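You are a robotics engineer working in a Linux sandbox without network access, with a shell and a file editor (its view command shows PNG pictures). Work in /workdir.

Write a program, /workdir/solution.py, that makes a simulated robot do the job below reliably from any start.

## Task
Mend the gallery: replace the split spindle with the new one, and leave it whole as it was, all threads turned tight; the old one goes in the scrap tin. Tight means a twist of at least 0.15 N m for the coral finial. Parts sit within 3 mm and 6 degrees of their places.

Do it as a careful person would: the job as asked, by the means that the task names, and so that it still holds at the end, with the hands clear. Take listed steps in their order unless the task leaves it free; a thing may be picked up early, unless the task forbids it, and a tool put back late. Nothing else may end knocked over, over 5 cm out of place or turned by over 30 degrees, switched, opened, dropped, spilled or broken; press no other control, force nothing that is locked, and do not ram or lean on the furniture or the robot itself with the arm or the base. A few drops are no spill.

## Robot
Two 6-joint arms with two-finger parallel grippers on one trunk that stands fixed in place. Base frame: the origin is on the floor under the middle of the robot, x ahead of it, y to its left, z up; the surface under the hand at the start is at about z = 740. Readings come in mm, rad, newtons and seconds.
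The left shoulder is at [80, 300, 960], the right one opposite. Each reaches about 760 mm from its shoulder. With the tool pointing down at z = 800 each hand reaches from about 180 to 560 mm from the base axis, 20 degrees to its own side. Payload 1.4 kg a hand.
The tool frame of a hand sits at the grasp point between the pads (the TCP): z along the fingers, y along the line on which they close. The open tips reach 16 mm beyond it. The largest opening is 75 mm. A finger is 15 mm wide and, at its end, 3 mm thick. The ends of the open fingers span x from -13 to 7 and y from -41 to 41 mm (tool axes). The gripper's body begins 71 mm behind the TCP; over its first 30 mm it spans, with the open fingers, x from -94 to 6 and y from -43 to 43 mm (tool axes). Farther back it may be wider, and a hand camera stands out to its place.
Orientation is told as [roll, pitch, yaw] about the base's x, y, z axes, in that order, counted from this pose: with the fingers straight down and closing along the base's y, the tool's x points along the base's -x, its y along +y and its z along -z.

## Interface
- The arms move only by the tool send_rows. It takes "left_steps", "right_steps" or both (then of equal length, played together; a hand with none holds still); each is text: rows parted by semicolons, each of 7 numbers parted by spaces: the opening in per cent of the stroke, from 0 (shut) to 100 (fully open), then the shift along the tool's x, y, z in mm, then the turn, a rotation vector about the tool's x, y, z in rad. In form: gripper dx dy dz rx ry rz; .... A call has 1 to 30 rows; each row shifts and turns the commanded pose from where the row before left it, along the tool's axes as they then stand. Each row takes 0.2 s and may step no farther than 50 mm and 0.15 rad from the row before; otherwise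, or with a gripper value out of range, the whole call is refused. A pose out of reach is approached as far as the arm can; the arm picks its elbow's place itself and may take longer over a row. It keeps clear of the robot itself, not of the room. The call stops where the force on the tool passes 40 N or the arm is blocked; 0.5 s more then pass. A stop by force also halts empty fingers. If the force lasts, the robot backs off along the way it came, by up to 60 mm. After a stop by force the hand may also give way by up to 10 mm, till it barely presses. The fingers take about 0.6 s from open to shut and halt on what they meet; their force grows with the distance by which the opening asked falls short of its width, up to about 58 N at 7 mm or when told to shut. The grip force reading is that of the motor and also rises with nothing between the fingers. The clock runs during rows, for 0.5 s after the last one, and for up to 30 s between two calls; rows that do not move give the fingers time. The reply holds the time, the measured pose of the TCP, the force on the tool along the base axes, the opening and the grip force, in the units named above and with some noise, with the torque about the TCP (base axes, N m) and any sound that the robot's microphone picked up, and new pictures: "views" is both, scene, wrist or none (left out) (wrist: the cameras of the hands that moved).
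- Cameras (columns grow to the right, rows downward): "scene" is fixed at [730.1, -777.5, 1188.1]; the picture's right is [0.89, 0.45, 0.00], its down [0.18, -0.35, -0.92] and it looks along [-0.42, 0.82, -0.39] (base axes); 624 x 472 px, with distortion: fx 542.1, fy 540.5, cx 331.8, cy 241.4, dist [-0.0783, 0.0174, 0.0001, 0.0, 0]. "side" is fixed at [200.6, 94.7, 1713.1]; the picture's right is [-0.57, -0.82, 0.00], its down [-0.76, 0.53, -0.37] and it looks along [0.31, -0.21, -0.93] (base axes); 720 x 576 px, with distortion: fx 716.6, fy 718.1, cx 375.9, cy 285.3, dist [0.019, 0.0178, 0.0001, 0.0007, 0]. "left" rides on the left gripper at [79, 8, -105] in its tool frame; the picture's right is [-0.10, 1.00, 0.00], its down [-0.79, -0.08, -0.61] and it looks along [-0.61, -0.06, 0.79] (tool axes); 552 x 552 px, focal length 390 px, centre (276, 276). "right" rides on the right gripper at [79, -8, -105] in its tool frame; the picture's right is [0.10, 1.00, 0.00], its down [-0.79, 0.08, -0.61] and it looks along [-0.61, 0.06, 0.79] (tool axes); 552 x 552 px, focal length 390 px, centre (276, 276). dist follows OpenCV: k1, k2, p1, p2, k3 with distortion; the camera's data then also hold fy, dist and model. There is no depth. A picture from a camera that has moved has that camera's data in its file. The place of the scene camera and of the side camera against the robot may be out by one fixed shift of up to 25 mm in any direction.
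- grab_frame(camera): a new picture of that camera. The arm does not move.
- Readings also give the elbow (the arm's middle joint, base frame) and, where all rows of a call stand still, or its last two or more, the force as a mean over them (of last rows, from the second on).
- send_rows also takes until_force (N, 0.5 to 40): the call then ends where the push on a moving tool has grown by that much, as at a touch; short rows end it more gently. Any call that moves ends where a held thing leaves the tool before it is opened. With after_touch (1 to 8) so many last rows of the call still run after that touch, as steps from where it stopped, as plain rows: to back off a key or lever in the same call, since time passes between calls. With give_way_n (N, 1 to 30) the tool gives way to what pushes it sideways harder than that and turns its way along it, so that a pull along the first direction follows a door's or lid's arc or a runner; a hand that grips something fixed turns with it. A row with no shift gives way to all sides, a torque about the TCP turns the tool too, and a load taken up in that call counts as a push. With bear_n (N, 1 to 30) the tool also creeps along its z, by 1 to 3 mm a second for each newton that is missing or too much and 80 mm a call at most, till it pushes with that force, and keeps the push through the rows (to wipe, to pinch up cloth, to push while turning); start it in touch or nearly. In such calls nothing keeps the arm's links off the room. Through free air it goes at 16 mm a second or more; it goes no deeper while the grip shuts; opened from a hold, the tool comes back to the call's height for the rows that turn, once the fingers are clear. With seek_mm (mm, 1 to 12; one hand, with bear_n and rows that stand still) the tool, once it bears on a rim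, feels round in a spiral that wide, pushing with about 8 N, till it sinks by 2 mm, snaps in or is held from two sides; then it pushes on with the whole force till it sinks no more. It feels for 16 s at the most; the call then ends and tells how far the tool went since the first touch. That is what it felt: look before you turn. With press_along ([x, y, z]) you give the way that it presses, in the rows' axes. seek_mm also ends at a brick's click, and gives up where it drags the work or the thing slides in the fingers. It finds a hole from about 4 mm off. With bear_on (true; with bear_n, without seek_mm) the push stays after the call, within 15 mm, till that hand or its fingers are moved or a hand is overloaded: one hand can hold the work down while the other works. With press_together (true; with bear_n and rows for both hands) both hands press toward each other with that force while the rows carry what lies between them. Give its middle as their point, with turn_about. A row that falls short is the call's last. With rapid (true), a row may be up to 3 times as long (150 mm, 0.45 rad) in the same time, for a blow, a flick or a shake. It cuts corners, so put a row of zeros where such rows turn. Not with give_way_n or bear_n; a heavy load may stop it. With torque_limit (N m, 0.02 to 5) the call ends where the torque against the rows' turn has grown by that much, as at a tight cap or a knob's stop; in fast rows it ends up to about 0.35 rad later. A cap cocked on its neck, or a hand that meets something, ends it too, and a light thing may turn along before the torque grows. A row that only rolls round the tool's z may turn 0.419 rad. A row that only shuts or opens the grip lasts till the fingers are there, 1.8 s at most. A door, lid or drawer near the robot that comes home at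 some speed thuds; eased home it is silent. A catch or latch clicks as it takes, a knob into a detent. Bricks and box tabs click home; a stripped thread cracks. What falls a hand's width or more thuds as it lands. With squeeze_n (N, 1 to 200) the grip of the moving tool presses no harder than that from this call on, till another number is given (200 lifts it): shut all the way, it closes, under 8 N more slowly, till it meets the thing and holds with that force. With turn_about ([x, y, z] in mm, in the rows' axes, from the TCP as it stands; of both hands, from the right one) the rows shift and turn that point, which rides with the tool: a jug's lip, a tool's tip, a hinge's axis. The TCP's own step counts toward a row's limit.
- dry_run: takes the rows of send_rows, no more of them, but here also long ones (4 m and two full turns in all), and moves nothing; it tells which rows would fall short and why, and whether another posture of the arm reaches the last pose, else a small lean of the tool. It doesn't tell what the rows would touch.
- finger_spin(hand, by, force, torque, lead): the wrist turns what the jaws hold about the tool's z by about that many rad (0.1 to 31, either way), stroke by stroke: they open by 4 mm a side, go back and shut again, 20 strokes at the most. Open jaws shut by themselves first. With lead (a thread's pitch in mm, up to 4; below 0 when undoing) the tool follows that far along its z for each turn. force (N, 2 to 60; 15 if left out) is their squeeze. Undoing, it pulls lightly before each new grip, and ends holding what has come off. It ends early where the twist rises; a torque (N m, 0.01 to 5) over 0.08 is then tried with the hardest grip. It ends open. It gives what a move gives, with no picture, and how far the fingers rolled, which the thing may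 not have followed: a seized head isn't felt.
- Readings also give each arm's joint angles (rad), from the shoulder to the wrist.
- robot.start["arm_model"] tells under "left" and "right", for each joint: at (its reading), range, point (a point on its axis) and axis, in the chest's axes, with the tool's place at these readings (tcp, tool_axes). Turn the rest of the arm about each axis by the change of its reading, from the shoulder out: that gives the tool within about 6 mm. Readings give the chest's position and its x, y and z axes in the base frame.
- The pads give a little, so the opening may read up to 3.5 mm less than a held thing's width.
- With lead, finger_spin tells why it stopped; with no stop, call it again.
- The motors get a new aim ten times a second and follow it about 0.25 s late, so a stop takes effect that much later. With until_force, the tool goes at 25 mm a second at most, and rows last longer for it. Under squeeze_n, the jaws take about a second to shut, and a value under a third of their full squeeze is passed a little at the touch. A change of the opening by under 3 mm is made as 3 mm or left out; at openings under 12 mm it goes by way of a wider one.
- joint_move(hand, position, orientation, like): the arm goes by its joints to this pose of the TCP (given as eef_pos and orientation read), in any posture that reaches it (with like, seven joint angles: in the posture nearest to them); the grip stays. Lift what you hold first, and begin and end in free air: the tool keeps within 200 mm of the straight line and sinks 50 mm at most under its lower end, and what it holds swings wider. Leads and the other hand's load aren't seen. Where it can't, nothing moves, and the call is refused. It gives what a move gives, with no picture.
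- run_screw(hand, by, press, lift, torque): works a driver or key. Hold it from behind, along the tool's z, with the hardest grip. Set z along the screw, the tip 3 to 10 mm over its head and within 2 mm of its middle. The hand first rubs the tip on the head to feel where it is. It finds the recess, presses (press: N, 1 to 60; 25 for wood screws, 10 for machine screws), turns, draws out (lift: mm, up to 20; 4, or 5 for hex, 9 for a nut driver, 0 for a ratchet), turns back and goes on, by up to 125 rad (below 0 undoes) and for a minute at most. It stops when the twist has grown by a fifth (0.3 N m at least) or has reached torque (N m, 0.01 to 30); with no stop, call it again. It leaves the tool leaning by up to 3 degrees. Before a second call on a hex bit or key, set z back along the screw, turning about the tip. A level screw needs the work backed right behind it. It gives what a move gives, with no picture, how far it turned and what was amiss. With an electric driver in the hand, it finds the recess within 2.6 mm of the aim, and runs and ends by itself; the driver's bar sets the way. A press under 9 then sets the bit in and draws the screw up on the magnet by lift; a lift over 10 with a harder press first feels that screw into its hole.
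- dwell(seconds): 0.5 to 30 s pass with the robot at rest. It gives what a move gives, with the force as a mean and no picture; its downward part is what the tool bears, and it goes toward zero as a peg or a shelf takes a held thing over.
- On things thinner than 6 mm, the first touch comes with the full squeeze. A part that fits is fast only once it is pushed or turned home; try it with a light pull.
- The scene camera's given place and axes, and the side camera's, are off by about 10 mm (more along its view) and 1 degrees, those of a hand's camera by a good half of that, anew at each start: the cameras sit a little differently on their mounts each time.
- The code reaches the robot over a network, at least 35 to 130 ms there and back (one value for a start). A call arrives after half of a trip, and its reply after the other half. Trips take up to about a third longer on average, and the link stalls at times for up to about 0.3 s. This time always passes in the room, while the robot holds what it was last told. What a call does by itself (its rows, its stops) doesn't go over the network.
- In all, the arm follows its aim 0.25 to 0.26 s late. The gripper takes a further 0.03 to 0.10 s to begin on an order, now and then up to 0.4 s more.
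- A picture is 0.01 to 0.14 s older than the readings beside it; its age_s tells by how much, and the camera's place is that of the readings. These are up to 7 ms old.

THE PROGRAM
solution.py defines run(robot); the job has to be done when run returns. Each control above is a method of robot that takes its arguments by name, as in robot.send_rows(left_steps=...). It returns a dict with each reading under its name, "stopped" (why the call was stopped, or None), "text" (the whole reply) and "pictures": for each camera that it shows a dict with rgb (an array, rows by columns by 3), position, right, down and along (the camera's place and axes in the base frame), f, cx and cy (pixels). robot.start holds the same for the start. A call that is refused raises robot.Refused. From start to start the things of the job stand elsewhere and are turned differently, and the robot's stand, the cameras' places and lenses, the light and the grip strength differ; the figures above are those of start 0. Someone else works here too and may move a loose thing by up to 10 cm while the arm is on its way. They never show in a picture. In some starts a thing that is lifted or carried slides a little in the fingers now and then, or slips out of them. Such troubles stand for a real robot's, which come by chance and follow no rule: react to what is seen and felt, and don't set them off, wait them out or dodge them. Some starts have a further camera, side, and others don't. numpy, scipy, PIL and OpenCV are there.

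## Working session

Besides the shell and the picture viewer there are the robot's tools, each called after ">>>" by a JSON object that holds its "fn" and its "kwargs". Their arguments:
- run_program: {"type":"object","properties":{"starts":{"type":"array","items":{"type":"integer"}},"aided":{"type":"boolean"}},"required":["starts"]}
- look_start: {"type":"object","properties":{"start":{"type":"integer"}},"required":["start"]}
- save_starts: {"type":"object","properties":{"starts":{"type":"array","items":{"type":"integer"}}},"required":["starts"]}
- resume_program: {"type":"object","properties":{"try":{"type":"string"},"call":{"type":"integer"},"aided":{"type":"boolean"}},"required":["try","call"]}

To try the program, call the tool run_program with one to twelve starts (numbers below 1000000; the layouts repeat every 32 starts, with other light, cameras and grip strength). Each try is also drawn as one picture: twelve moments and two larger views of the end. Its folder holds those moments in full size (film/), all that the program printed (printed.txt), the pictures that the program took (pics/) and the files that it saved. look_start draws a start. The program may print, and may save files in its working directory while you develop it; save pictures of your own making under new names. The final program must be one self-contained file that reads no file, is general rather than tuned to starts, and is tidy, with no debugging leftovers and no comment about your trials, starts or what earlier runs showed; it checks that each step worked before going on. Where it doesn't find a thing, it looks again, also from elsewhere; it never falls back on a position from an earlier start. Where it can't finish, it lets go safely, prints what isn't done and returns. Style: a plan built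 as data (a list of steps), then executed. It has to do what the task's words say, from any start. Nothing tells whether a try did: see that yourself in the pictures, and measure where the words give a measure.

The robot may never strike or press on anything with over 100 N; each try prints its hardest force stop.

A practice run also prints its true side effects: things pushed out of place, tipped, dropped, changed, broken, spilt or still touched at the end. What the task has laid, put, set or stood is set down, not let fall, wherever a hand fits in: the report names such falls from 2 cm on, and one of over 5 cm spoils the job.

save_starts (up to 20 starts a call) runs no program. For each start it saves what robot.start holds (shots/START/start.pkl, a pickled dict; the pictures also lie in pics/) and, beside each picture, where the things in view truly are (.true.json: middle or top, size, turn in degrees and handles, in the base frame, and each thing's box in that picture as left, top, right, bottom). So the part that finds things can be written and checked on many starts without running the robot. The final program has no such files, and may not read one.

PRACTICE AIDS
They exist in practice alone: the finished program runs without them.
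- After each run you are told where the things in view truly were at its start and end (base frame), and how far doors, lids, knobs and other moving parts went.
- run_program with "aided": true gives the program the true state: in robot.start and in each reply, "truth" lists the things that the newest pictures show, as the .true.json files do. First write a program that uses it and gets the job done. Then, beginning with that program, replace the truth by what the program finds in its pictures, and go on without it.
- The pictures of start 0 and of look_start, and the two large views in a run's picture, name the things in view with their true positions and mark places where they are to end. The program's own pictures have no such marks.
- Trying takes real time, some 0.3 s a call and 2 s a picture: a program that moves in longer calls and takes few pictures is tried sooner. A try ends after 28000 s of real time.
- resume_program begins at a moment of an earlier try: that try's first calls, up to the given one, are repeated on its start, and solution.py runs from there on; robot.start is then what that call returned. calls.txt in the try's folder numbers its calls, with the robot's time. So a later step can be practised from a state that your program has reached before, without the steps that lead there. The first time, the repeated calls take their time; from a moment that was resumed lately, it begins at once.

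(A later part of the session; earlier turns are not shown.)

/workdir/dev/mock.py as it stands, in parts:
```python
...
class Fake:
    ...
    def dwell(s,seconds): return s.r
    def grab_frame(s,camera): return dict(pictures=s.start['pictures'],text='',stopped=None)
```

View /workdir/tmp/pm.png

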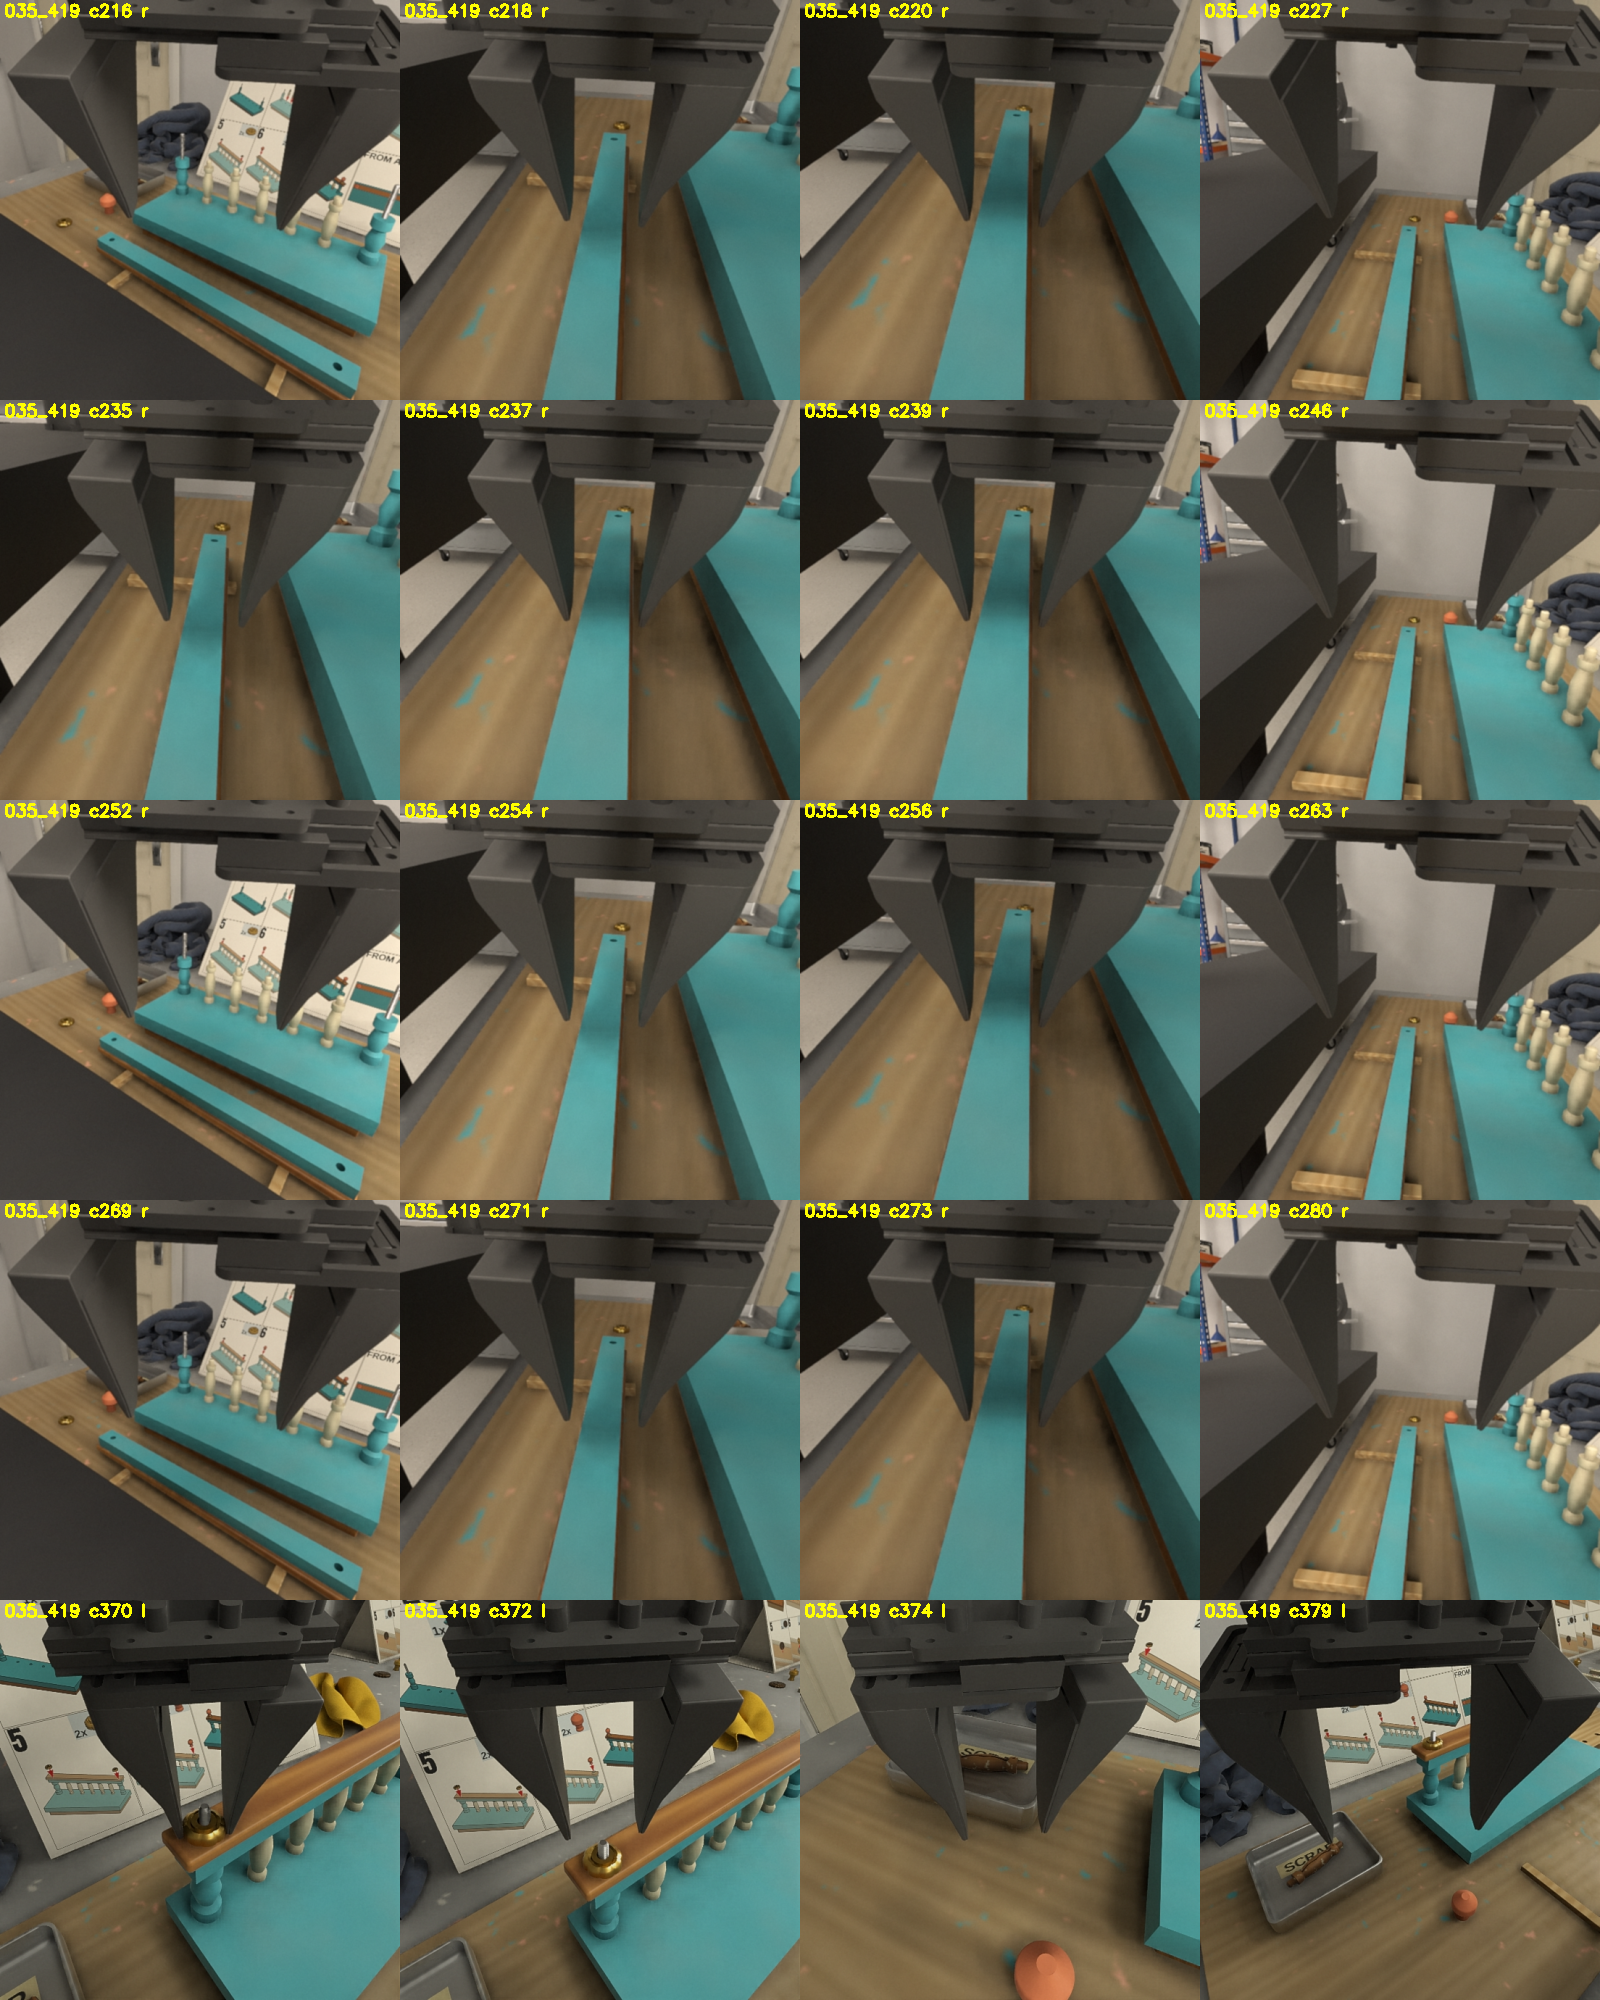

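```bash
cd /workdir; cat > solution.py <<'EOF'
def run(robot):
    r = robot.start
    print(r['text'])
    robot.grab_frame(camera='right')
    robot.grab_frame(camera='scene')
    for i in range(3):
        r = robot.dwell(seconds=0.5)
        print(r['right_opening'], r['right_gripper_force'], r['right_eef_pos'])
    robot.grab_frame(camera='right')
EOF
grep -n "def grip" -A22 src/*.py; grep -n "def go" -A40 src/*.py; grep -n "^RAIL\|^CAP" -A3 src/*.py
```

```text
src/d_arm.py:384:    def grip(self, opening):
src/d_arm.py-385-        self.opening = opening
src/d_arm.py-386-        self.scene.touches += 1
src/d_arm.py-387-        return self.pause()
src/d_arm.py-388-
src/d_arm.py-389-    def follow(self, path, pace=36.0, swing=0.12, ease=()):
src/d_arm.py-390-        """Along a path of joints, at most so many mm and rad a row, leading the friction."""
src/d_arm.py-391-        path = np.vstack([self.aim, path])
src/d_arm.py-392-        steps = inv(self.chain.forward(path[:-1])) @ self.chain.forward(path[1:])
src/d_arm.py-393-        marks = np.array([(0, 0, 0), WRIST_POINT])
src/d_arm.py-394-        times = np.r_[0, np.cumsum(np.maximum(norm(carry(steps, marks) - marks, axis=2).max(1) / pace,
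src/d_arm.py-395-                                              norm(untwist(steps)[:, 3:], axis=1) / swing) + 1e-6)]
src/d_arm.py-396-        speeds = np.ones(int(np.ceil(times[-1] * 0.98)))
src/d_arm.py-397-        for rows in ease:
src/d_arm.py-398-            speeds = np.convolve(speeds, np.ones(rows))
src/d_arm.py-399-        ticks = np.cumsum(speeds) / speeds.sum() * times[-1]
src/d_arm.py-400-        for joints in np.transpose([np.interp(ticks, times, joint) for joint in path.T]):
src/d_arm.py-401-            self.lead = np.clip(self.lead + 2 * (joints - self.aim), -FRICTION_LAG, FRICTION_LAG)
src/d_arm.py-402-            self.aim = joints
src/d_arm.py-403-            self.pause()
src/d_arm.py-404-        return self
src/d_arm.py-405-
src/d_arm.py-406-    def glide(self, *poses, **speed):
src/d_arm.py:431:    def go(self, **options):
src/d_arm.py-432-        """Send the gathered rows."""
src/d_arm.py-433-        rows, self.rows = self.rows, []
src/d_arm.py-434-        for first in range(0, len(rows), 30):
src/d_arm.py-435-            lines = []
src/d_arm.py-436-            for joints, opening in rows[first:first + 30]:
src/d_arm.py-437-                goal = self.chain.forward(joints)
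src/d_arm.py-438-                step = ROW_GRAIN * np.round(untwist(inv(self.told) @ goal) / ROW_GRAIN)
src/d_arm.py-439-                self.told = self.told @ twist(step)
src/d_arm.py-440-                lines.append(' '.join(f'{number:.3f}' for number in (opening * 100 / STROKE, *step)))
src/d_arm.py-441-            self.take_readings(self.robot.send_rows(**{f'{self.side}_steps': ';'.join(lines)}, **options))
src/d_arm.py-442-            if self.reply['stopped'] or 'out of reach' in self.reply['text']:
src/d_arm.py-443-                self.start_afresh(self.joints)
src/d_arm.py-444-                if self.reply['stopped'] or norm((self.told - goal)[:3, 3]) > 8:
src/d_arm.py-445-                    raise Trouble(self.reply['stopped'] or f'the {self.side} arm fell short')
src/d_arm.py-446-
src/d_arm.py-447-    def bulk(self):
src/d_arm.py-448-        """A solid round the whole arm and its hand."""
src/d_arm.py-449-        joints = [carry(link, point) for link, point in zip(self.chain.links(self.joints), self.chain.points)]
src/d_arm.py-450-        points = np.vstack([carry(self.stand(self.errors), joints), carry(self.pose, HAND_BALLS[:, :3])])
src/d_arm.py-451-        return Hull((points[:, None] + 80 * np.r_[np.eye(3), -np.eye(3)]).reshape(-1, 3), 'none')
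src/d_arm.py-452-
src/d_arm.py-453-    def obstacles(self, but=None):
src/d_arm.py-454-        shapes = self.scene.everything(but) + SURROUNDS + self.trunk()
src/d_arm.py-455-        for arm in self.scene.arms:
src/d_arm.py-456-            if arm is not self and arm.part:
src/d_arm.py-457-                shapes += [(arm.bulk(), SAME)] + moved(arm.load, arm.part.shapes)
src/d_arm.py-458-        return shapes
src/d_arm.py-459-
src/d_arm.py-460-    def routes(self, goal):
src/d_arm.py-461-        """Many paths of joints to a goal: short ones first, and those that keep a load low and in front."""
src/d_arm.py-462-        line = np.linspace(self.aim, goal, 9)
src/d_arm.py-463-        detours = shift(0, *grid((0, -45, -90, 60), (0, 20, 45, 80, 130, 200)))[:, None]
src/d_arm.py-464-        raised = np.random.default_rng(0).normal((0, -1, 0, 0.6, 0, 0), (0.2, 0.5, 0.5, 0.5, 0.1, 0.3), (24, 1, 6))
src/d_arm.py-465-        lines = np.vstack([self.joints_for(detours @ self.pose_at(line), line)[0],
src/d_arm.py-466-                           line + np.linspace(0.05, 0.7, 24)[:, None, None] * raised])
src/d_arm.py-467-        lines = lines.clip(*(self.chain.limits + [0.1, -0.1]).T)
src/d_arm.py-468-        ways = np.array([[self.aim, *line[[first, last]], goal] for line in lines
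src/d_arm.py-469-                         for first, last in ((4, 4), (1, 7), (0, 8), (0, 0), (8, 8), (2, 2), (6, 6))])
src/d_arm.py-470-        lengths = norm(np.diff(ways, axis=1), axis=2)
src/d_arm.py-471-        if self.part:
src/b_things.py:93:CAP = Kind(Hull([(x * (159.8 - inset), y * (13.9 - inset), z) for x in (1, -1) for y in (1, -1)
src/b_things.py-94-                 for inset, z in ((1.4, 0), (0, 1.4), (0, 7.5), (1.4, 8.9))], 'oak', 5), 7.0,
src/b_things.py-95-           holes=holes(3.3, POSTS, (0, 8.9)), leans=(0, -20, 20, 90), releases=((0, 15, 30, 45, 60, 120, 135),),
src/b_things.py-96-           either_way_up=True)
src/b_things.py:97:RAIL = Kind(box((-156, 156), (-11, 11), (0, 14), 'teal', 5), 13.5,
src/b_things.py-98-            holes=holes(3.3, POSTS, (0, 14)) + holes(4.25, SOCKETS, [0]), leans=(0, -30, 90, 60, 180, 150, 270, 240),
src/b_things.py-99-            releases=((0, 15, 30, 42), (90, 70, 110, 116)))
src/b_things.py-100-SPINDLE, SPLIT_SPINDLE = (Kind(Lathe(TURNING, paint), 42.0, BASE_TOP, leans=(0, 40, 90), girdles=(42, 13, 67),
```

>>> {"fn": "resume_program", "kwargs": {"try": "035_start419", "call": 221}}

```text
start 419: the program ran to its end; ended at 520 s after 6 calls; force stops 0; side effects: ga capping is still touched; picture: runs/036_start419/film.png
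truly, at the start (base frame, mm): spindle middle [408.0, 80.0, 822.0], turned -90.0 degrees; spindle middle [388.0, -275.0, 796.0], turned -90.0 degrees; spindle middle [408.0, -10.0, 822.0], turned -90.0 degrees; spindle middle [408.0, -55.0, 822.0], turned -90.0 degrees; spindle middle [408.0, -100.0, 822.0], turned -90.0 degrees; gallery rail middle [408.0, -10.0, 859.0], turned -90.0 degrees; oak capping strip middle [408.0, -10.0, 870.0], turned -90.0 degrees; brass collar middle [408.0, 130.0, 878.0], turned -90.0 degrees; brass collar middle [408.0, -150.0, 878.0], turned -90.0 degrees; coral finial middle [408.0, 130.0, 899.0], turned -90.0 degrees; coral finial middle [408.0, -150.0, 899.0], turned -90.0 degrees; split spindle middle [408.0, 35.0, 822.0], turned -90.0 degrees; scrap tray top [428.0, 290.0, 756.0], turned -90.0 degrees; scrap tin middle [428.0, 290.0, 764.0], turned -90.0 degrees; paint-spattered t-shirt middle [675.0, 364.0, 780.0], its own corners (two of the hem, then the upper outer ends) [[557.0, 373.0, 742.0], [686.0, 383.0, 741.0], [573.0, 258.0, 741.0], [602.0, 433.0, 741.0]], the middle of its top edge [808.0, 338.0, 746.0], 13% lying open; repair work board middle [343.0, -10.0, 753.0], turned -90.0 degrees
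truly, at the end (base frame, mm): spindle middle [410.0, 80.0, 822.0], turned -90.0 degrees; spindle middle [410.0, 34.0, 822.0], turned -60.0 degrees; spindle middle [410.0, -10.0, 822.0], turned -89.0 degrees; spindle middle [409.0, -55.0, 822.0], turned -90.0 degrees; spindle middle [409.0, -100.0, 822.0], turned -90.0 degrees; gallery rail middle [259.0, -10.0, 776.0], turned -91.0 degrees; oak capping strip middle [259.0, -8.0, 764.0], turned -91.0 degrees; brass collar middle [268.0, 257.0, 755.0], turned -134.0 degrees; brass collar middle [258.0, -207.0, 755.0], turned -60.0 degrees; coral finial middle [335.0, 230.0, 769.0], turned -62.0 degrees; coral finial middle [338.0, -250.0, 769.0], turned 175.0 degrees; split spindle middle [428.0, 288.0, 764.0], turned -165.0 degrees; scrap tray top [428.0, 290.0, 756.0], turned -90.0 degrees; repair work board middle [343.0, -10.0, 753.0], turned -90.0 degrees; dresser gallery middle [375.0, -10.0, 822.0], turned -90.0 degrees; scrap tin middle [428.0, 290.0, 764.0], turned -90.0 degrees
time: 516.3
left_eef_pos: [267.2, 372.3, 1057.4]
left_orientation: [0.012, -0.558, -0.742]
left_contact_force: [0.1, -0.2, -0.4]
left_mean force: [0.01, -0.09, 0.13]
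left_ft_torque: [0.0, 0.01, -0.01]
left_opening: 74.4
left_gripper_force: 0.1
left_joint angles: [-0.559, -0.283, 0.0, 1.766, 1.478, 1.038, -1.248]
left_elbow: [14.9, 271.9, 1214.0]
right_eef_pos: [264.3, -32.0, 780.1]
right_orientation: [0.082, -0.274, 1.51]
right_contact_force: [0.3, -0.1, 1.7]
right_mean force: [-0.06, 0.43, 1.91]
right_ft_torque: [-0.01, -0.04, 0.02]
right_opening: 26.6
right_gripper_force: 58.1
right_joint angles: [0.883, 0.485, 0.0, 2.061, 0.421, 1.344, -0.618]
right_elbow: [150.9, -190.0, 1193.9]
right joints allow a turn about the tool's z of: [2.793, -1.396]
chest position: [-0.0, -0.0, 960.0]
chest axes: [[1.0, 0.0, 0.0], [0.0, 1.0, 0.0], [0.0, 0.0, 1.0]]
26.6 58.2 [264.3, -32.0, 780.1]
26.6 57.8 [264.3, -32.0, 780.1]
26.6 57.3 [264.3, -32.0, 780.1]
```

```bash
cd /workdir; cp tmp/solution_v9.py solution.py; ls runs/036_start419/pics | tail -5; grep -n "^PAD\|^FINGER\|FINGERTIP\b.*=" src/*.py; sed -n 1,110p src/b_things.py; python3 - <<'EOF'
import glob,cv2
from mont import mont
P=sorted(glob.glob('runs/036_start419/pics/*right.png'))
im=cv2.imread(P[-1])[::-1,::-1]
cv2.imwrite('tmp/pm.png',cv2.resize(im[130:430,130:430],(1000,1000),interpolation=cv2.INTER_CUBIC))
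EOF
```

```text
264_right.png
265_scene.json
265_scene.png
269_right.json
269_right.png
src/b_things.py:126:FINGER = [(15.8, -4.2, 2.8), (9.5, -10.8, 3.1), (-9.35, -25, 6.9), (-35, -40, 17), (-70, -60, 31)]
src/b_things.py:127:FINGER_EDGE = 6.5
src/b_things.py:128:FINGER_PIECES = {
src/b_things.py:133:PAD, FINGERTIP, FINGER_CORNER = (-1, 0, 6), (1, 0, 12.5), (FINGER_EDGE, 0, FINGER[0][0])
# ---------------------------------------------------------------- the things of the job

BOARD_HEIGHT = 752
BASE_TOP, POST_TOP, STUD_TOP = 40, 100, 140
POSTS, SOCKETS = (-140, 140), (-90, -45, 0, 45, 90)
RACK_HOLES = [(220, -20), (265, -20), (310, -20), (355, -20), (220, 40), (265, 40), (310, 40)]

POST = Lathe([(11, 0), (11, 12), (7, 16), (10.4, 30), (7, 44), (11, 48), (11, 60)], 'teal')
STUD = Lathe([(3, POST_TOP), (3, STUD_TOP - 1.5), (1.7, STUD_TOP)], 'steel')
TURNING = [(3, 0), (4, 1.5), (4, 10), (7.5, 10), (7.5, 16), (5.2, 19), (8, 34), (8, 46),
           (5.2, 60.7), (7.5, 63.8), (7.5, 70), (4, 70), (4, 78.5), (3, 80)]


def hole(radius):
    return Lathe([(radius, -0.05), (radius, 0.05)], 'dark')


def holes(radius, xs, zs):
    return [(hole(radius), shift(x, 0, z)) for x in xs for z in zs]


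@dataclass(eq=False)
class Kind:
    solid: object
    grip_height: float = 0.0    # of the pads over the part's foot; 0: pinched with the very tips
    entry: float = STUD_TOP     # the height at which the foot meets the stud or the socket
    holes: tuple = ()
    leans: tuple = (0,)         # at which it can come to rest
    girdles: tuple = ()         # the heights at which it can be gripped from all sides
    releases: tuple = ((0, 15, 30, 42), (90, 70, 110))    # leans from which it settles upright; on its side
    either_way_up: bool = False

    @property
    def round(self):
        return isinstance(self.solid, Lathe)

    @property
    def long(self):
        return self.solid.high[0] > 100

    @property
    def width(self):
        return 2 * self.solid.high[1]

    @property
    def middle(self):
        return (self.solid.low + self.solid.high) / 2

    @property
    def stands_alone(self):
        return 0 in self.releases[0]

    def tipped(self, angle):
        return turn(x=angle) if self.long else turn(y=angle)

    def about_middle(self, turned):
        return shift(*self.middle) @ turned @ shift(*-self.middle)

    def span(self, grip):
        """Its width between the fingers."""
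        return np.ptp(self.solid.corners @ grip[:3, 1])

    def resting(self, turned):
        """The pose in which it rests over the origin when it is turned so."""
        return shift(z=-carry(turned, self.solid.corners - self.middle)[:, 2].min()) @ turned @ shift(*-self.middle)

    @property
    def stances(self):
        """The ways to rest on a level surface: for each lean, a list of poses."""
        return [[self.resting(turn(z=heading) @ self.tipped(angle))
                 for heading in (range(-36, 37, 3) if self.long else range(0, 360, 12 if angle % 180 else 360))]
                for angle in self.leans]

    @property
    def plain_to_see(self):
        """Which of its shifts and turns in the fingers their own camera can tell (z: the line of sight)."""
        if not self.round:
            return 0, 1, 0, 1, 0, 1
        return 1 if self.grip_height else (1, 1, 0, 0, 0.3, 0)

    @property
    def headroom(self):
        """How far the open fingers rise to be clear of the part."""
        return self.solid.high[2] - self.grip_height + 22


FINIAL = Kind(Lathe([(8, 0), (8, 2.5), (6.5, 6), (7.9, 13.4), (12.4, 17), (12.4, 26), (4, 34)], 'coral'), 21.5,
              holes=holes(3, [0], [0]), leans=(0, 80, 137, 180), girdles=(21.5,),
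              releases=((0, 9), (80, 60, 95)))
COLLAR = Kind(Lathe([(11.7, 0), (11.7, 4.1), (7.8, 7)], 'brass'),
              holes=holes(3.3, [0], (0, 7)), leans=(0, 90, 180), girdles=(2,),
              releases=((0, 20, 40, 55, 63, 68, 71), (180,)))
CAP = Kind(Hull([(x * (159.8 - inset), y * (13.9 - inset), z) for x in (1, -1) for y in (1, -1)
                 for inset, z in ((1.4, 0), (0, 1.4), (0, 7.5), (1.4, 8.9))], 'oak', 5), 7.0,
           holes=holes(3.3, POSTS, (0, 8.9)), leans=(0, -20, 20, 90), releases=((0, 15, 30, 45, 60, 120, 135),),
           either_way_up=True)
RAIL = Kind(box((-156, 156), (-11, 11), (0, 14), 'teal', 5), 13.5,
            holes=holes(3.3, POSTS, (0, 14)) + holes(4.25, SOCKETS, [0]), leans=(0, -30, 90, 60, 180, 150, 270, 240),
            releases=((0, 15, 30, 42), (90, 70, 110, 116)))
SPINDLE, SPLIT_SPINDLE = (Kind(Lathe(TURNING, paint), 42.0, BASE_TOP, leans=(0, 40, 90), girdles=(42, 13, 67),
                               releases=((90,),), either_way_up=True) for paint in ('cream', 'brown'))
TIN = Kind(Hull([(x * (65 - inset), y * (49 + inset), z) for x in (1, -1) for y in (1, -1)
                 for inset in (0, 6) for z in (0, 24)], 'steel'))
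TIN_FLOOR = 4
TIN_SHELL = ([(box((-65, 65), (-55, 55), (0, TIN_FLOOR), 'steel'), SAME)]
             + [(box((-1, 1), (-55, 55), (0, 24), 'steel'), shift(x)) for x in (-64, 64)]
             + [(box((-65, 65), (-1, 1), (0, 24), 'steel'), shift(0, y)) for y in (-54, 54)])

GALLERY = ([(box((-160, 160), (-95, 25), (20, BASE_TOP), 'teal'), SAME)]
           + [(POST, shift(x, 0, BASE_TOP)) for x in POSTS])
```

View /workdir/tmp/pm.png

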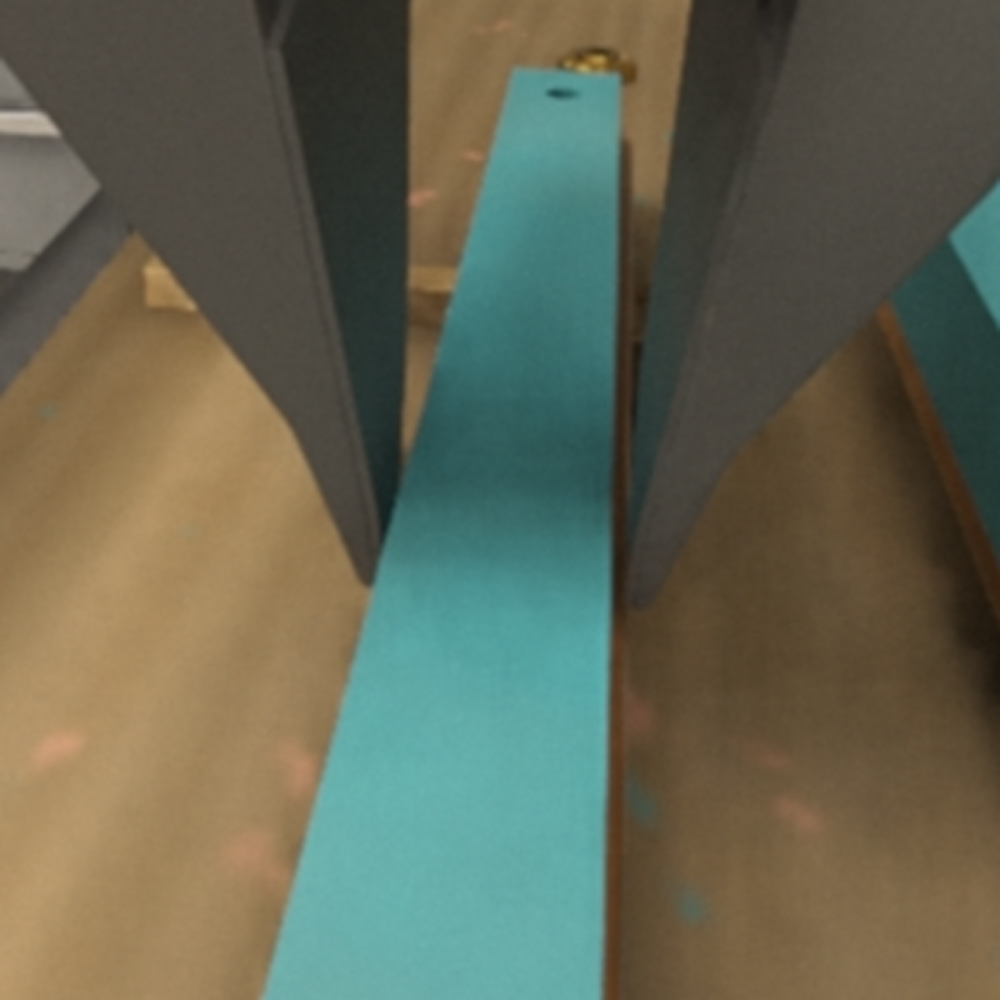

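```bash
cd /workdir; for r in 025 026 027 028 029 030 031 032 034 035; do for f in runs/${r}_start*/printed.txt; do grep -H "^[a-z ]*[a-z]: the\|^[a-z ]*: no\|Not done" $f | sed 's#runs/##; s#/printed.txt##' | cut -c1-130; done; done; grep -n "def take_up" -A75 src/d_arm.py; grep -n "def descend" -B16 -A14 src/d_arm.py
```

```text
025_start325:take off cap: no hand can move the cap
025_start325:take off cap: no hand can move the cap
025_start325:take off cap: no hand can move the cap
025_start325:take off cap: no hand can move the cap
025_start329:screw on left finial: the left finial is not where it should be
025_start331:take off cap: the cap is not where it should be
025_start331:take off cap: the cap is not where it should be
025_start331:take off cap: the cap is not where it should be
025_start331:take off cap: the cap is not where it should be
025_start335:put on right collar: the right collar is not where it should be
025_start336:put on rail: the rail will not go in
025_start336:put on left collar: the left collar is not where it should be
025_start336:put on left collar: the left collar is not where it should be
025_start336:put on left collar: no hand can move the left collar
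025_start336:put on left collar: the left collar is not where it should be
025_start337:take off cap: no hand can move the cap
025_start338:take off cap: the fingers do not get round the cap
025_start338:take off cap: the fingers do not get round the cap
025_start338:take off cap: the fingers do not get round the cap
025_start338:take off cap: the fingers do not get round the cap
025_start340:screw on right finial: the right finial is not where it should be
026_start356:put on cap: the cap will not go in
026_start356:put on cap: the cap will not go in
026_start374:put on rail: no hand can move the rail
026_start374:put on rail: no hand can move the rail
026_start374:put on rail: no hand can move the rail
026_start374:put on rail: no hand can move the rail
026_start374:Not done: put on rail; put on cap; put on left collar; screw on left finial; put on right collar; screw on right fini
026_start377:put on cap: the cap will not go in
026_start378:put on left collar: the left collar is not where it should be
026_start380:put on right collar: the right collar is not where it should be
027_start374:screw on right finial: the right finial is not where it should be
028_start356:put on rail: the rail is not where it should be
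029_start356:put on cap: the cap is stuck
029_start356:put on cap: the hand cannot put the cap there
029_start356:put on cap: the cap is stuck
029_start356:put on cap: the cap is stuck
029_start356:put on cap: the cap is stuck
029_start356:put away: the cap is stuck
029_start356:put away: the cap is stuck
029_start356:put away: the cap is stuck
029_start356:put away: the cap is stuck
029_start356:put away: the cap is stuck
031_start386:put on left collar: the left collar is not where it should be
032_start385:put on left collar: the left collar will not go down
032_start385:put on left collar: the hand cannot put the left collar there
032_start385:put on left collar: the hand cannot put the left collar there
032_start385:put on left collar: the hand cannot put the left collar there
032_start385:put on left collar: the hand cannot put the left collar there
032_start385:put on left collar: the hand cannot put the left collar there
032_start385:put on left collar: the hand cannot put the left collar there
032_start385:Not done: put on left collar; screw on left finial; put on right collar; screw on right finial; clear away
032_start385:put away: the hand cannot put the left collar there
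032_start385:put away: the hand cannot put the left collar there
032_start385:put away: the hand cannot put the left collar there
032_start385:put away: the hand cannot put the left collar there
032_start385:put away: the hand cannot put the left collar there
032_start385:put away: the hand cannot put the left collar there
032_start385:put away: the hand cannot put the left collar there
032_start387:put on left collar: the left collar will not go down
032_start387:put on left collar: the hand cannot put the left collar there
032_start387:put on left collar: the hand cannot put the left collar there
032_start387:put on left collar: the hand cannot put the left collar there
032_start387:put on left collar: the hand cannot put the left collar there
032_start387:put on left collar: the hand cannot put the left collar there
032_start387:put on left collar: the hand cannot put the left collar there
032_start387:Not done: put on left collar; screw on left finial; put on right collar; screw on right finial; clear away
032_start387:put away: the hand cannot put the left collar there
032_start387:put away: the hand cannot put the left collar there
032_start387:put away: the hand cannot put the left collar there
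032_start387:put away: the hand cannot put the left collar there
032_start387:put away: the hand cannot put the left collar there
032_start387:put away: the hand cannot put the left collar there
032_start387:put away: the hand cannot put the left collar there
032_start394:put on right collar: the right collar is not where it should be
032_start399:put on left collar: the left collar is not where it should be
032_start401:scrap split spindle: the tin is not where it should be
032_start401:scrap split spindle: the tin is not where it should be
034_start262:put on left collar: the left collar is not where it should be
034_start401:put on left collar: the left collar is not where it should be
035_start417:put on right collar: the right collar is not where it should be
035_start419:put on rail: the fingers have missed the rail
035_start419:put on rail: the fingers have missed the rail
035_start419:put on rail: the fingers have missed the rail
035_start419:put on rail: the fingers have missed the rail
035_start419:screw on left finial: the left finial is not where it should be
035_start437:screw on left finial: the left finial is not where it should be
231:    def take_up(self, part, pose, grip):
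232-        """Note that the fingers have shut on a part in a pose, and have centred it between them."""
233-        self.hold = twist(untwist(inv(self.pose) @ pose @ grip) * (1, 0, 1, 0, 1, 0)) @ inv(grip)
234-        self.part, self.span, part.held = part, self.read('opening'), True
235-
236-    def put_down(self, pose):
237-        self.part.pose, self.part.held, self.part.astray, self.part = pose, False, False, None
238-
239-    def joints_for(self, poses, near=None):
240-        """The joints for these true poses, and how far they stay from their limits (below 0: no way)."""
241-        true, miss = self.chain.inverse(inv(self.stand(self.errors)) @ poses @ inv(twist(self.errors[WRIST])), near)
242-        joints = true - self.errors[ZEROS] - self.errors[PLAY]
243-        low, high = self.chain.limits.T
244-        margin = np.minimum(np.minimum(true, joints) - low, high - np.maximum(true, joints))
245-        margin[..., 2] = 0.6 * (margin[..., 2] - 0.2)    # a nearly straight arm is unsteady
246-        return joints, np.where(miss < 0.5, margin.min(-1), -1)
247-
248-    # ------------------------------------------------------------ looking
249-
250-    def find_fingers(self, picture):
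251-        """The tool frame as the hand's camera truly sees it."""
252-        view = View(picture)
253-        mount = self.read_mount = inv(view.place) @ self.chain.forward(self.joints)
254-        for breadth in (1.0, 0.3):
255-            fit = view.fit(moved(mount, finger_shapes(self.read('opening'), 2)), SAME,
256-                           spread((4, 4, 10), 0.6 * breadth), [(PALM, mount @ shift(z=2))], 1.2, breadth)
257-            mount = fit.pose @ mount
258-        return mount
259-
260-    def picture(self):
261-        """A picture of the hand's camera, taken with the arm at rest."""
262-        for _ in range(3):
263-            view = View(self.robot.grab_frame(camera=self.side)['pictures'][self.side])
264-            before, now = self.chain.forward(self.joints), view.place @ self.read_mount
265-            if norm((now - before)[:3, 3]) < 2:
266-                break
267-            log('  moving', norm((now - before)[:3, 3]))
268-            self.take_readings(self.robot.dwell(seconds=0.5))
269-        return view
270-
271-    def hand(self):
272-        return moved(self.pose, finger_shapes(self.read('opening')) + [(PALM, SAME)])
273-
274-    def trunk(self):
275-        return moved(self.stand(self.errors), TRUNK)
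276-
277-    def in_the_way(self):
278-        """The robot's trunk, the hands and what they hold, in the camera's frame."""
279-        shapes = self.trunk()
280-        for arm in self.scene.arms:
281-            if arm is self or arm.part:
282-                shapes += arm.hand() + (moved(arm.load, arm.part.shapes) if arm.part else [])
283-        return moved(self.eye, shapes)
284-
285-    def learn(self, marks, others, relevant, breadth):
286-        """Fit landmarks to the newest picture, and correct those errors that are relevant to them."""
287-        back = inv(self.pose_at(self.joints, relevant * self.errors))
288-        nudged = self.pose_at(self.joints, relevant * (self.errors + 1e-4 * np.eye(len(DOUBT))))
289-        slope = -untwist(back @ nudged).T / 1e-4
290-        expected = slope @ self.cov @ slope.T + spread(0.25, 0.08)
291-        others = moved(self.eye, others) + self.in_the_way()
292-        fit = self.view.fit(moved(back, marks), self.mount, 4 * expected, others, breadth=0.7 * breadth)
293-        if not fit.sure:
294-            return fit
295-        weight = fit.weight / 3 + 1e-4 * inv(expected)
296-        measured = np.linalg.solve(3 * weight, (fit.weight + inv(4 * expected)) @ fit.offset)
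297-        gain = self.cov @ slope.T @ inv(expected + inv(weight))
298-        self.errors = self.errors + gain @ measured
299-        self.cov = self.cov - gain @ slope @ self.cov
300-        return fit
301-
302-    def take_bearings(self, view, breadth):
303-        """Fit the gallery and the board to a first picture, coarse to fine; tell whether both agree with it."""
304-        self.view, self.looked_from, doubt = view, self.joints, self.cov
305-        gallery = GALLERY + self.scene.shapes(lambda part: True)
306-        fit = self.learn(gallery, BOARD + FITTINGS, 1, breadth)
398-            speeds = np.convolve(speeds, np.ones(rows))
399-        ticks = np.cumsum(speeds) / speeds.sum() * times[-1]
400-        for joints in np.transpose([np.interp(ticks, times, joint) for joint in path.T]):
401-            self.lead = np.clip(self.lead + 2 * (joints - self.aim), -FRICTION_LAG, FRICTION_LAG)
402-            self.aim = joints
403-            self.pause()
404-        return self
405-
406-    def glide(self, *poses, **speed):
407-        """Through the poses in straight lines."""
408-        path = [self.aim]
409-        for here, there in zip((self.pose_at(self.aim), *poses), poses):
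410-            line = here @ twist(np.linspace(0, 1, 7)[1:, None] * untwist(inv(here) @ there))
411-            path += list(self.joints_for(line, path[-1])[0])
412-        return self.follow(path, **speed)
413-
414:    def descend(self, pose, height=9, up=(0, 0, 1)):
415-        """Come down on a pose so that every joint ends on a known side of its friction."""
416-        first, second = shift(*np.outer(up, (height, height - 5))) @ pose
417-        self.follow([self.joints_for(first, self.aim)[0] + TAKE_UP], pace=15, ease=[4])
418-        return self.glide(second, pose, pace=5, ease=[5])
419-
420-    def stir(self, pose, size, skew=0.0):
421-        """Circle round a pose in rounds that widen to a size and narrow again, and turn to and fro by a skew."""
422-        place = shift(*pose[:3, 3])
423-        for angle in np.linspace(0, 6 * np.pi, 25) if size else []:
424-            x, y, z = min(1, 1.6 * np.sin(angle / 6)) * np.sin([angle + np.pi / 2, angle, 4 / 3 * angle])
425-            self.glide(shift(size * x, size * y) @ place @ turn(z=skew * z) @ inv(place) @ pose)
426-        return self.pause()
427-
428-    def rise(self, height, pace=10):
```

```bash
cd /workdir; cat build.py; tail -80 dev/full.py; cat dev/t15.py | head -120
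```

```text
"""concatenate src/*.py into solution.py without the log lines"""
import glob,re,ast
t='\n\n\n'.join(open(f).read().strip('\n') for f in sorted(glob.glob('/workdir/src/*.py')))+'\n'
t=''.join(l for l in t.splitlines(True) if not re.match(r'\s*log\(',l))
ast.parse(t);assert not re.search(r'(?<![\w.])log\(\'',t)
open('/workdir/solution.py','w').write(t)
L=t.split('\n');print(len(L),'lines; over 120:',[i+1 for i,l in enumerate(L) if len(l)>120])
import sys
sys.path.insert(0,'/workdir/dev')
from wrap import *
@guard
def run(robot):
    i,job=begin(robot)
    steps(job,i)
from mock import *
def look(s,view=None,breadth=1):
    if getattr(s,'view',None) is None: s.view=m.View(s.robot.start['pictures'][s.side])
    S.pic+=1;return True
m.Arm.look=look;m.Arm.picture=lambda s:None;m.Arm.look_at_load=lambda s,w=None:True;m.Arm.still_holds=lambda s:True;m.Arm.take_bearings=lambda s,v,b:look(s)
def sight(s,part,pose,cov,breadth=1):
    f=m.Fit(pose,None,None,[1]*99);f.cov=cov
    if part.name=='new spindle' and pose[0,3]>200 and m.norm(pose[:2,3]-(265,-20))>9: f.share=0
    return f
m.Arm.sight=sight
m.Turning.comes_up=lambda s:s.height>5.6
tk=m.Arm.take_up;pd=m.Arm.put_down
def ht(a):
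    P=a.pose;y=P[:3,1];h=np.degrees(np.arctan2(-y[0],y[1]));return f"{h:.0f}/{np.degrees(np.arcsin(-P[2,0])):.0f}/{a.joints_for(P)[1]:.1f}"
def t(s,p,q,g): out.append(f'{p.name.replace(" ","")[:6]}:{s.side[0]} {ht(s)}');tk(s,p,q,g)
def d(s,q): out.append('>'+ht(s)+'@%.0f,%.0f |'%tuple(q[:2,3]));pd(s,q)
m.Arm.take_up=t;m.Arm.put_down=d
def fs(s):
    next(s.views_of([(x,0,68) for x in m.SOCKETS]));s.scene.add('split spindle',m.SPLIT_SPINDLE,s.parts.pop('spindle at -45').home)
m.Job.find_split_spindle=fs
m.log=lambda *a: a[0]=='  turning' and out.append('T%s %.0f %.0f..%.0f'%(a[1][0],*a[2:]))
for s in eval(sys.argv[1]):
    out=[];S.pic=0;x,y,h=LAY[s];m.Job.guess_gallery=lambda self,e,v:m.shift(x,y,752)@m.turn(z=h)
    r=Fake(pickle.load(open(f'/workdir/shots/{s}/start.pkl','rb')));t0=time.time();j=m.Job(r)
    try:
        for a,*dd in m.PLAN: getattr(j,a)(*dd)
    except m.Trouble as e: print('  TROUBLE',a,dd,e,[x.name for x in traceback.extract_tb(e.__traceback__)])
    print(s,LAY[s],f"sim {r.r['time']:.0f} pics {S.pic} cpu {time.time()-t0:.0f}",*out[:int(sys.argv[2])])
```

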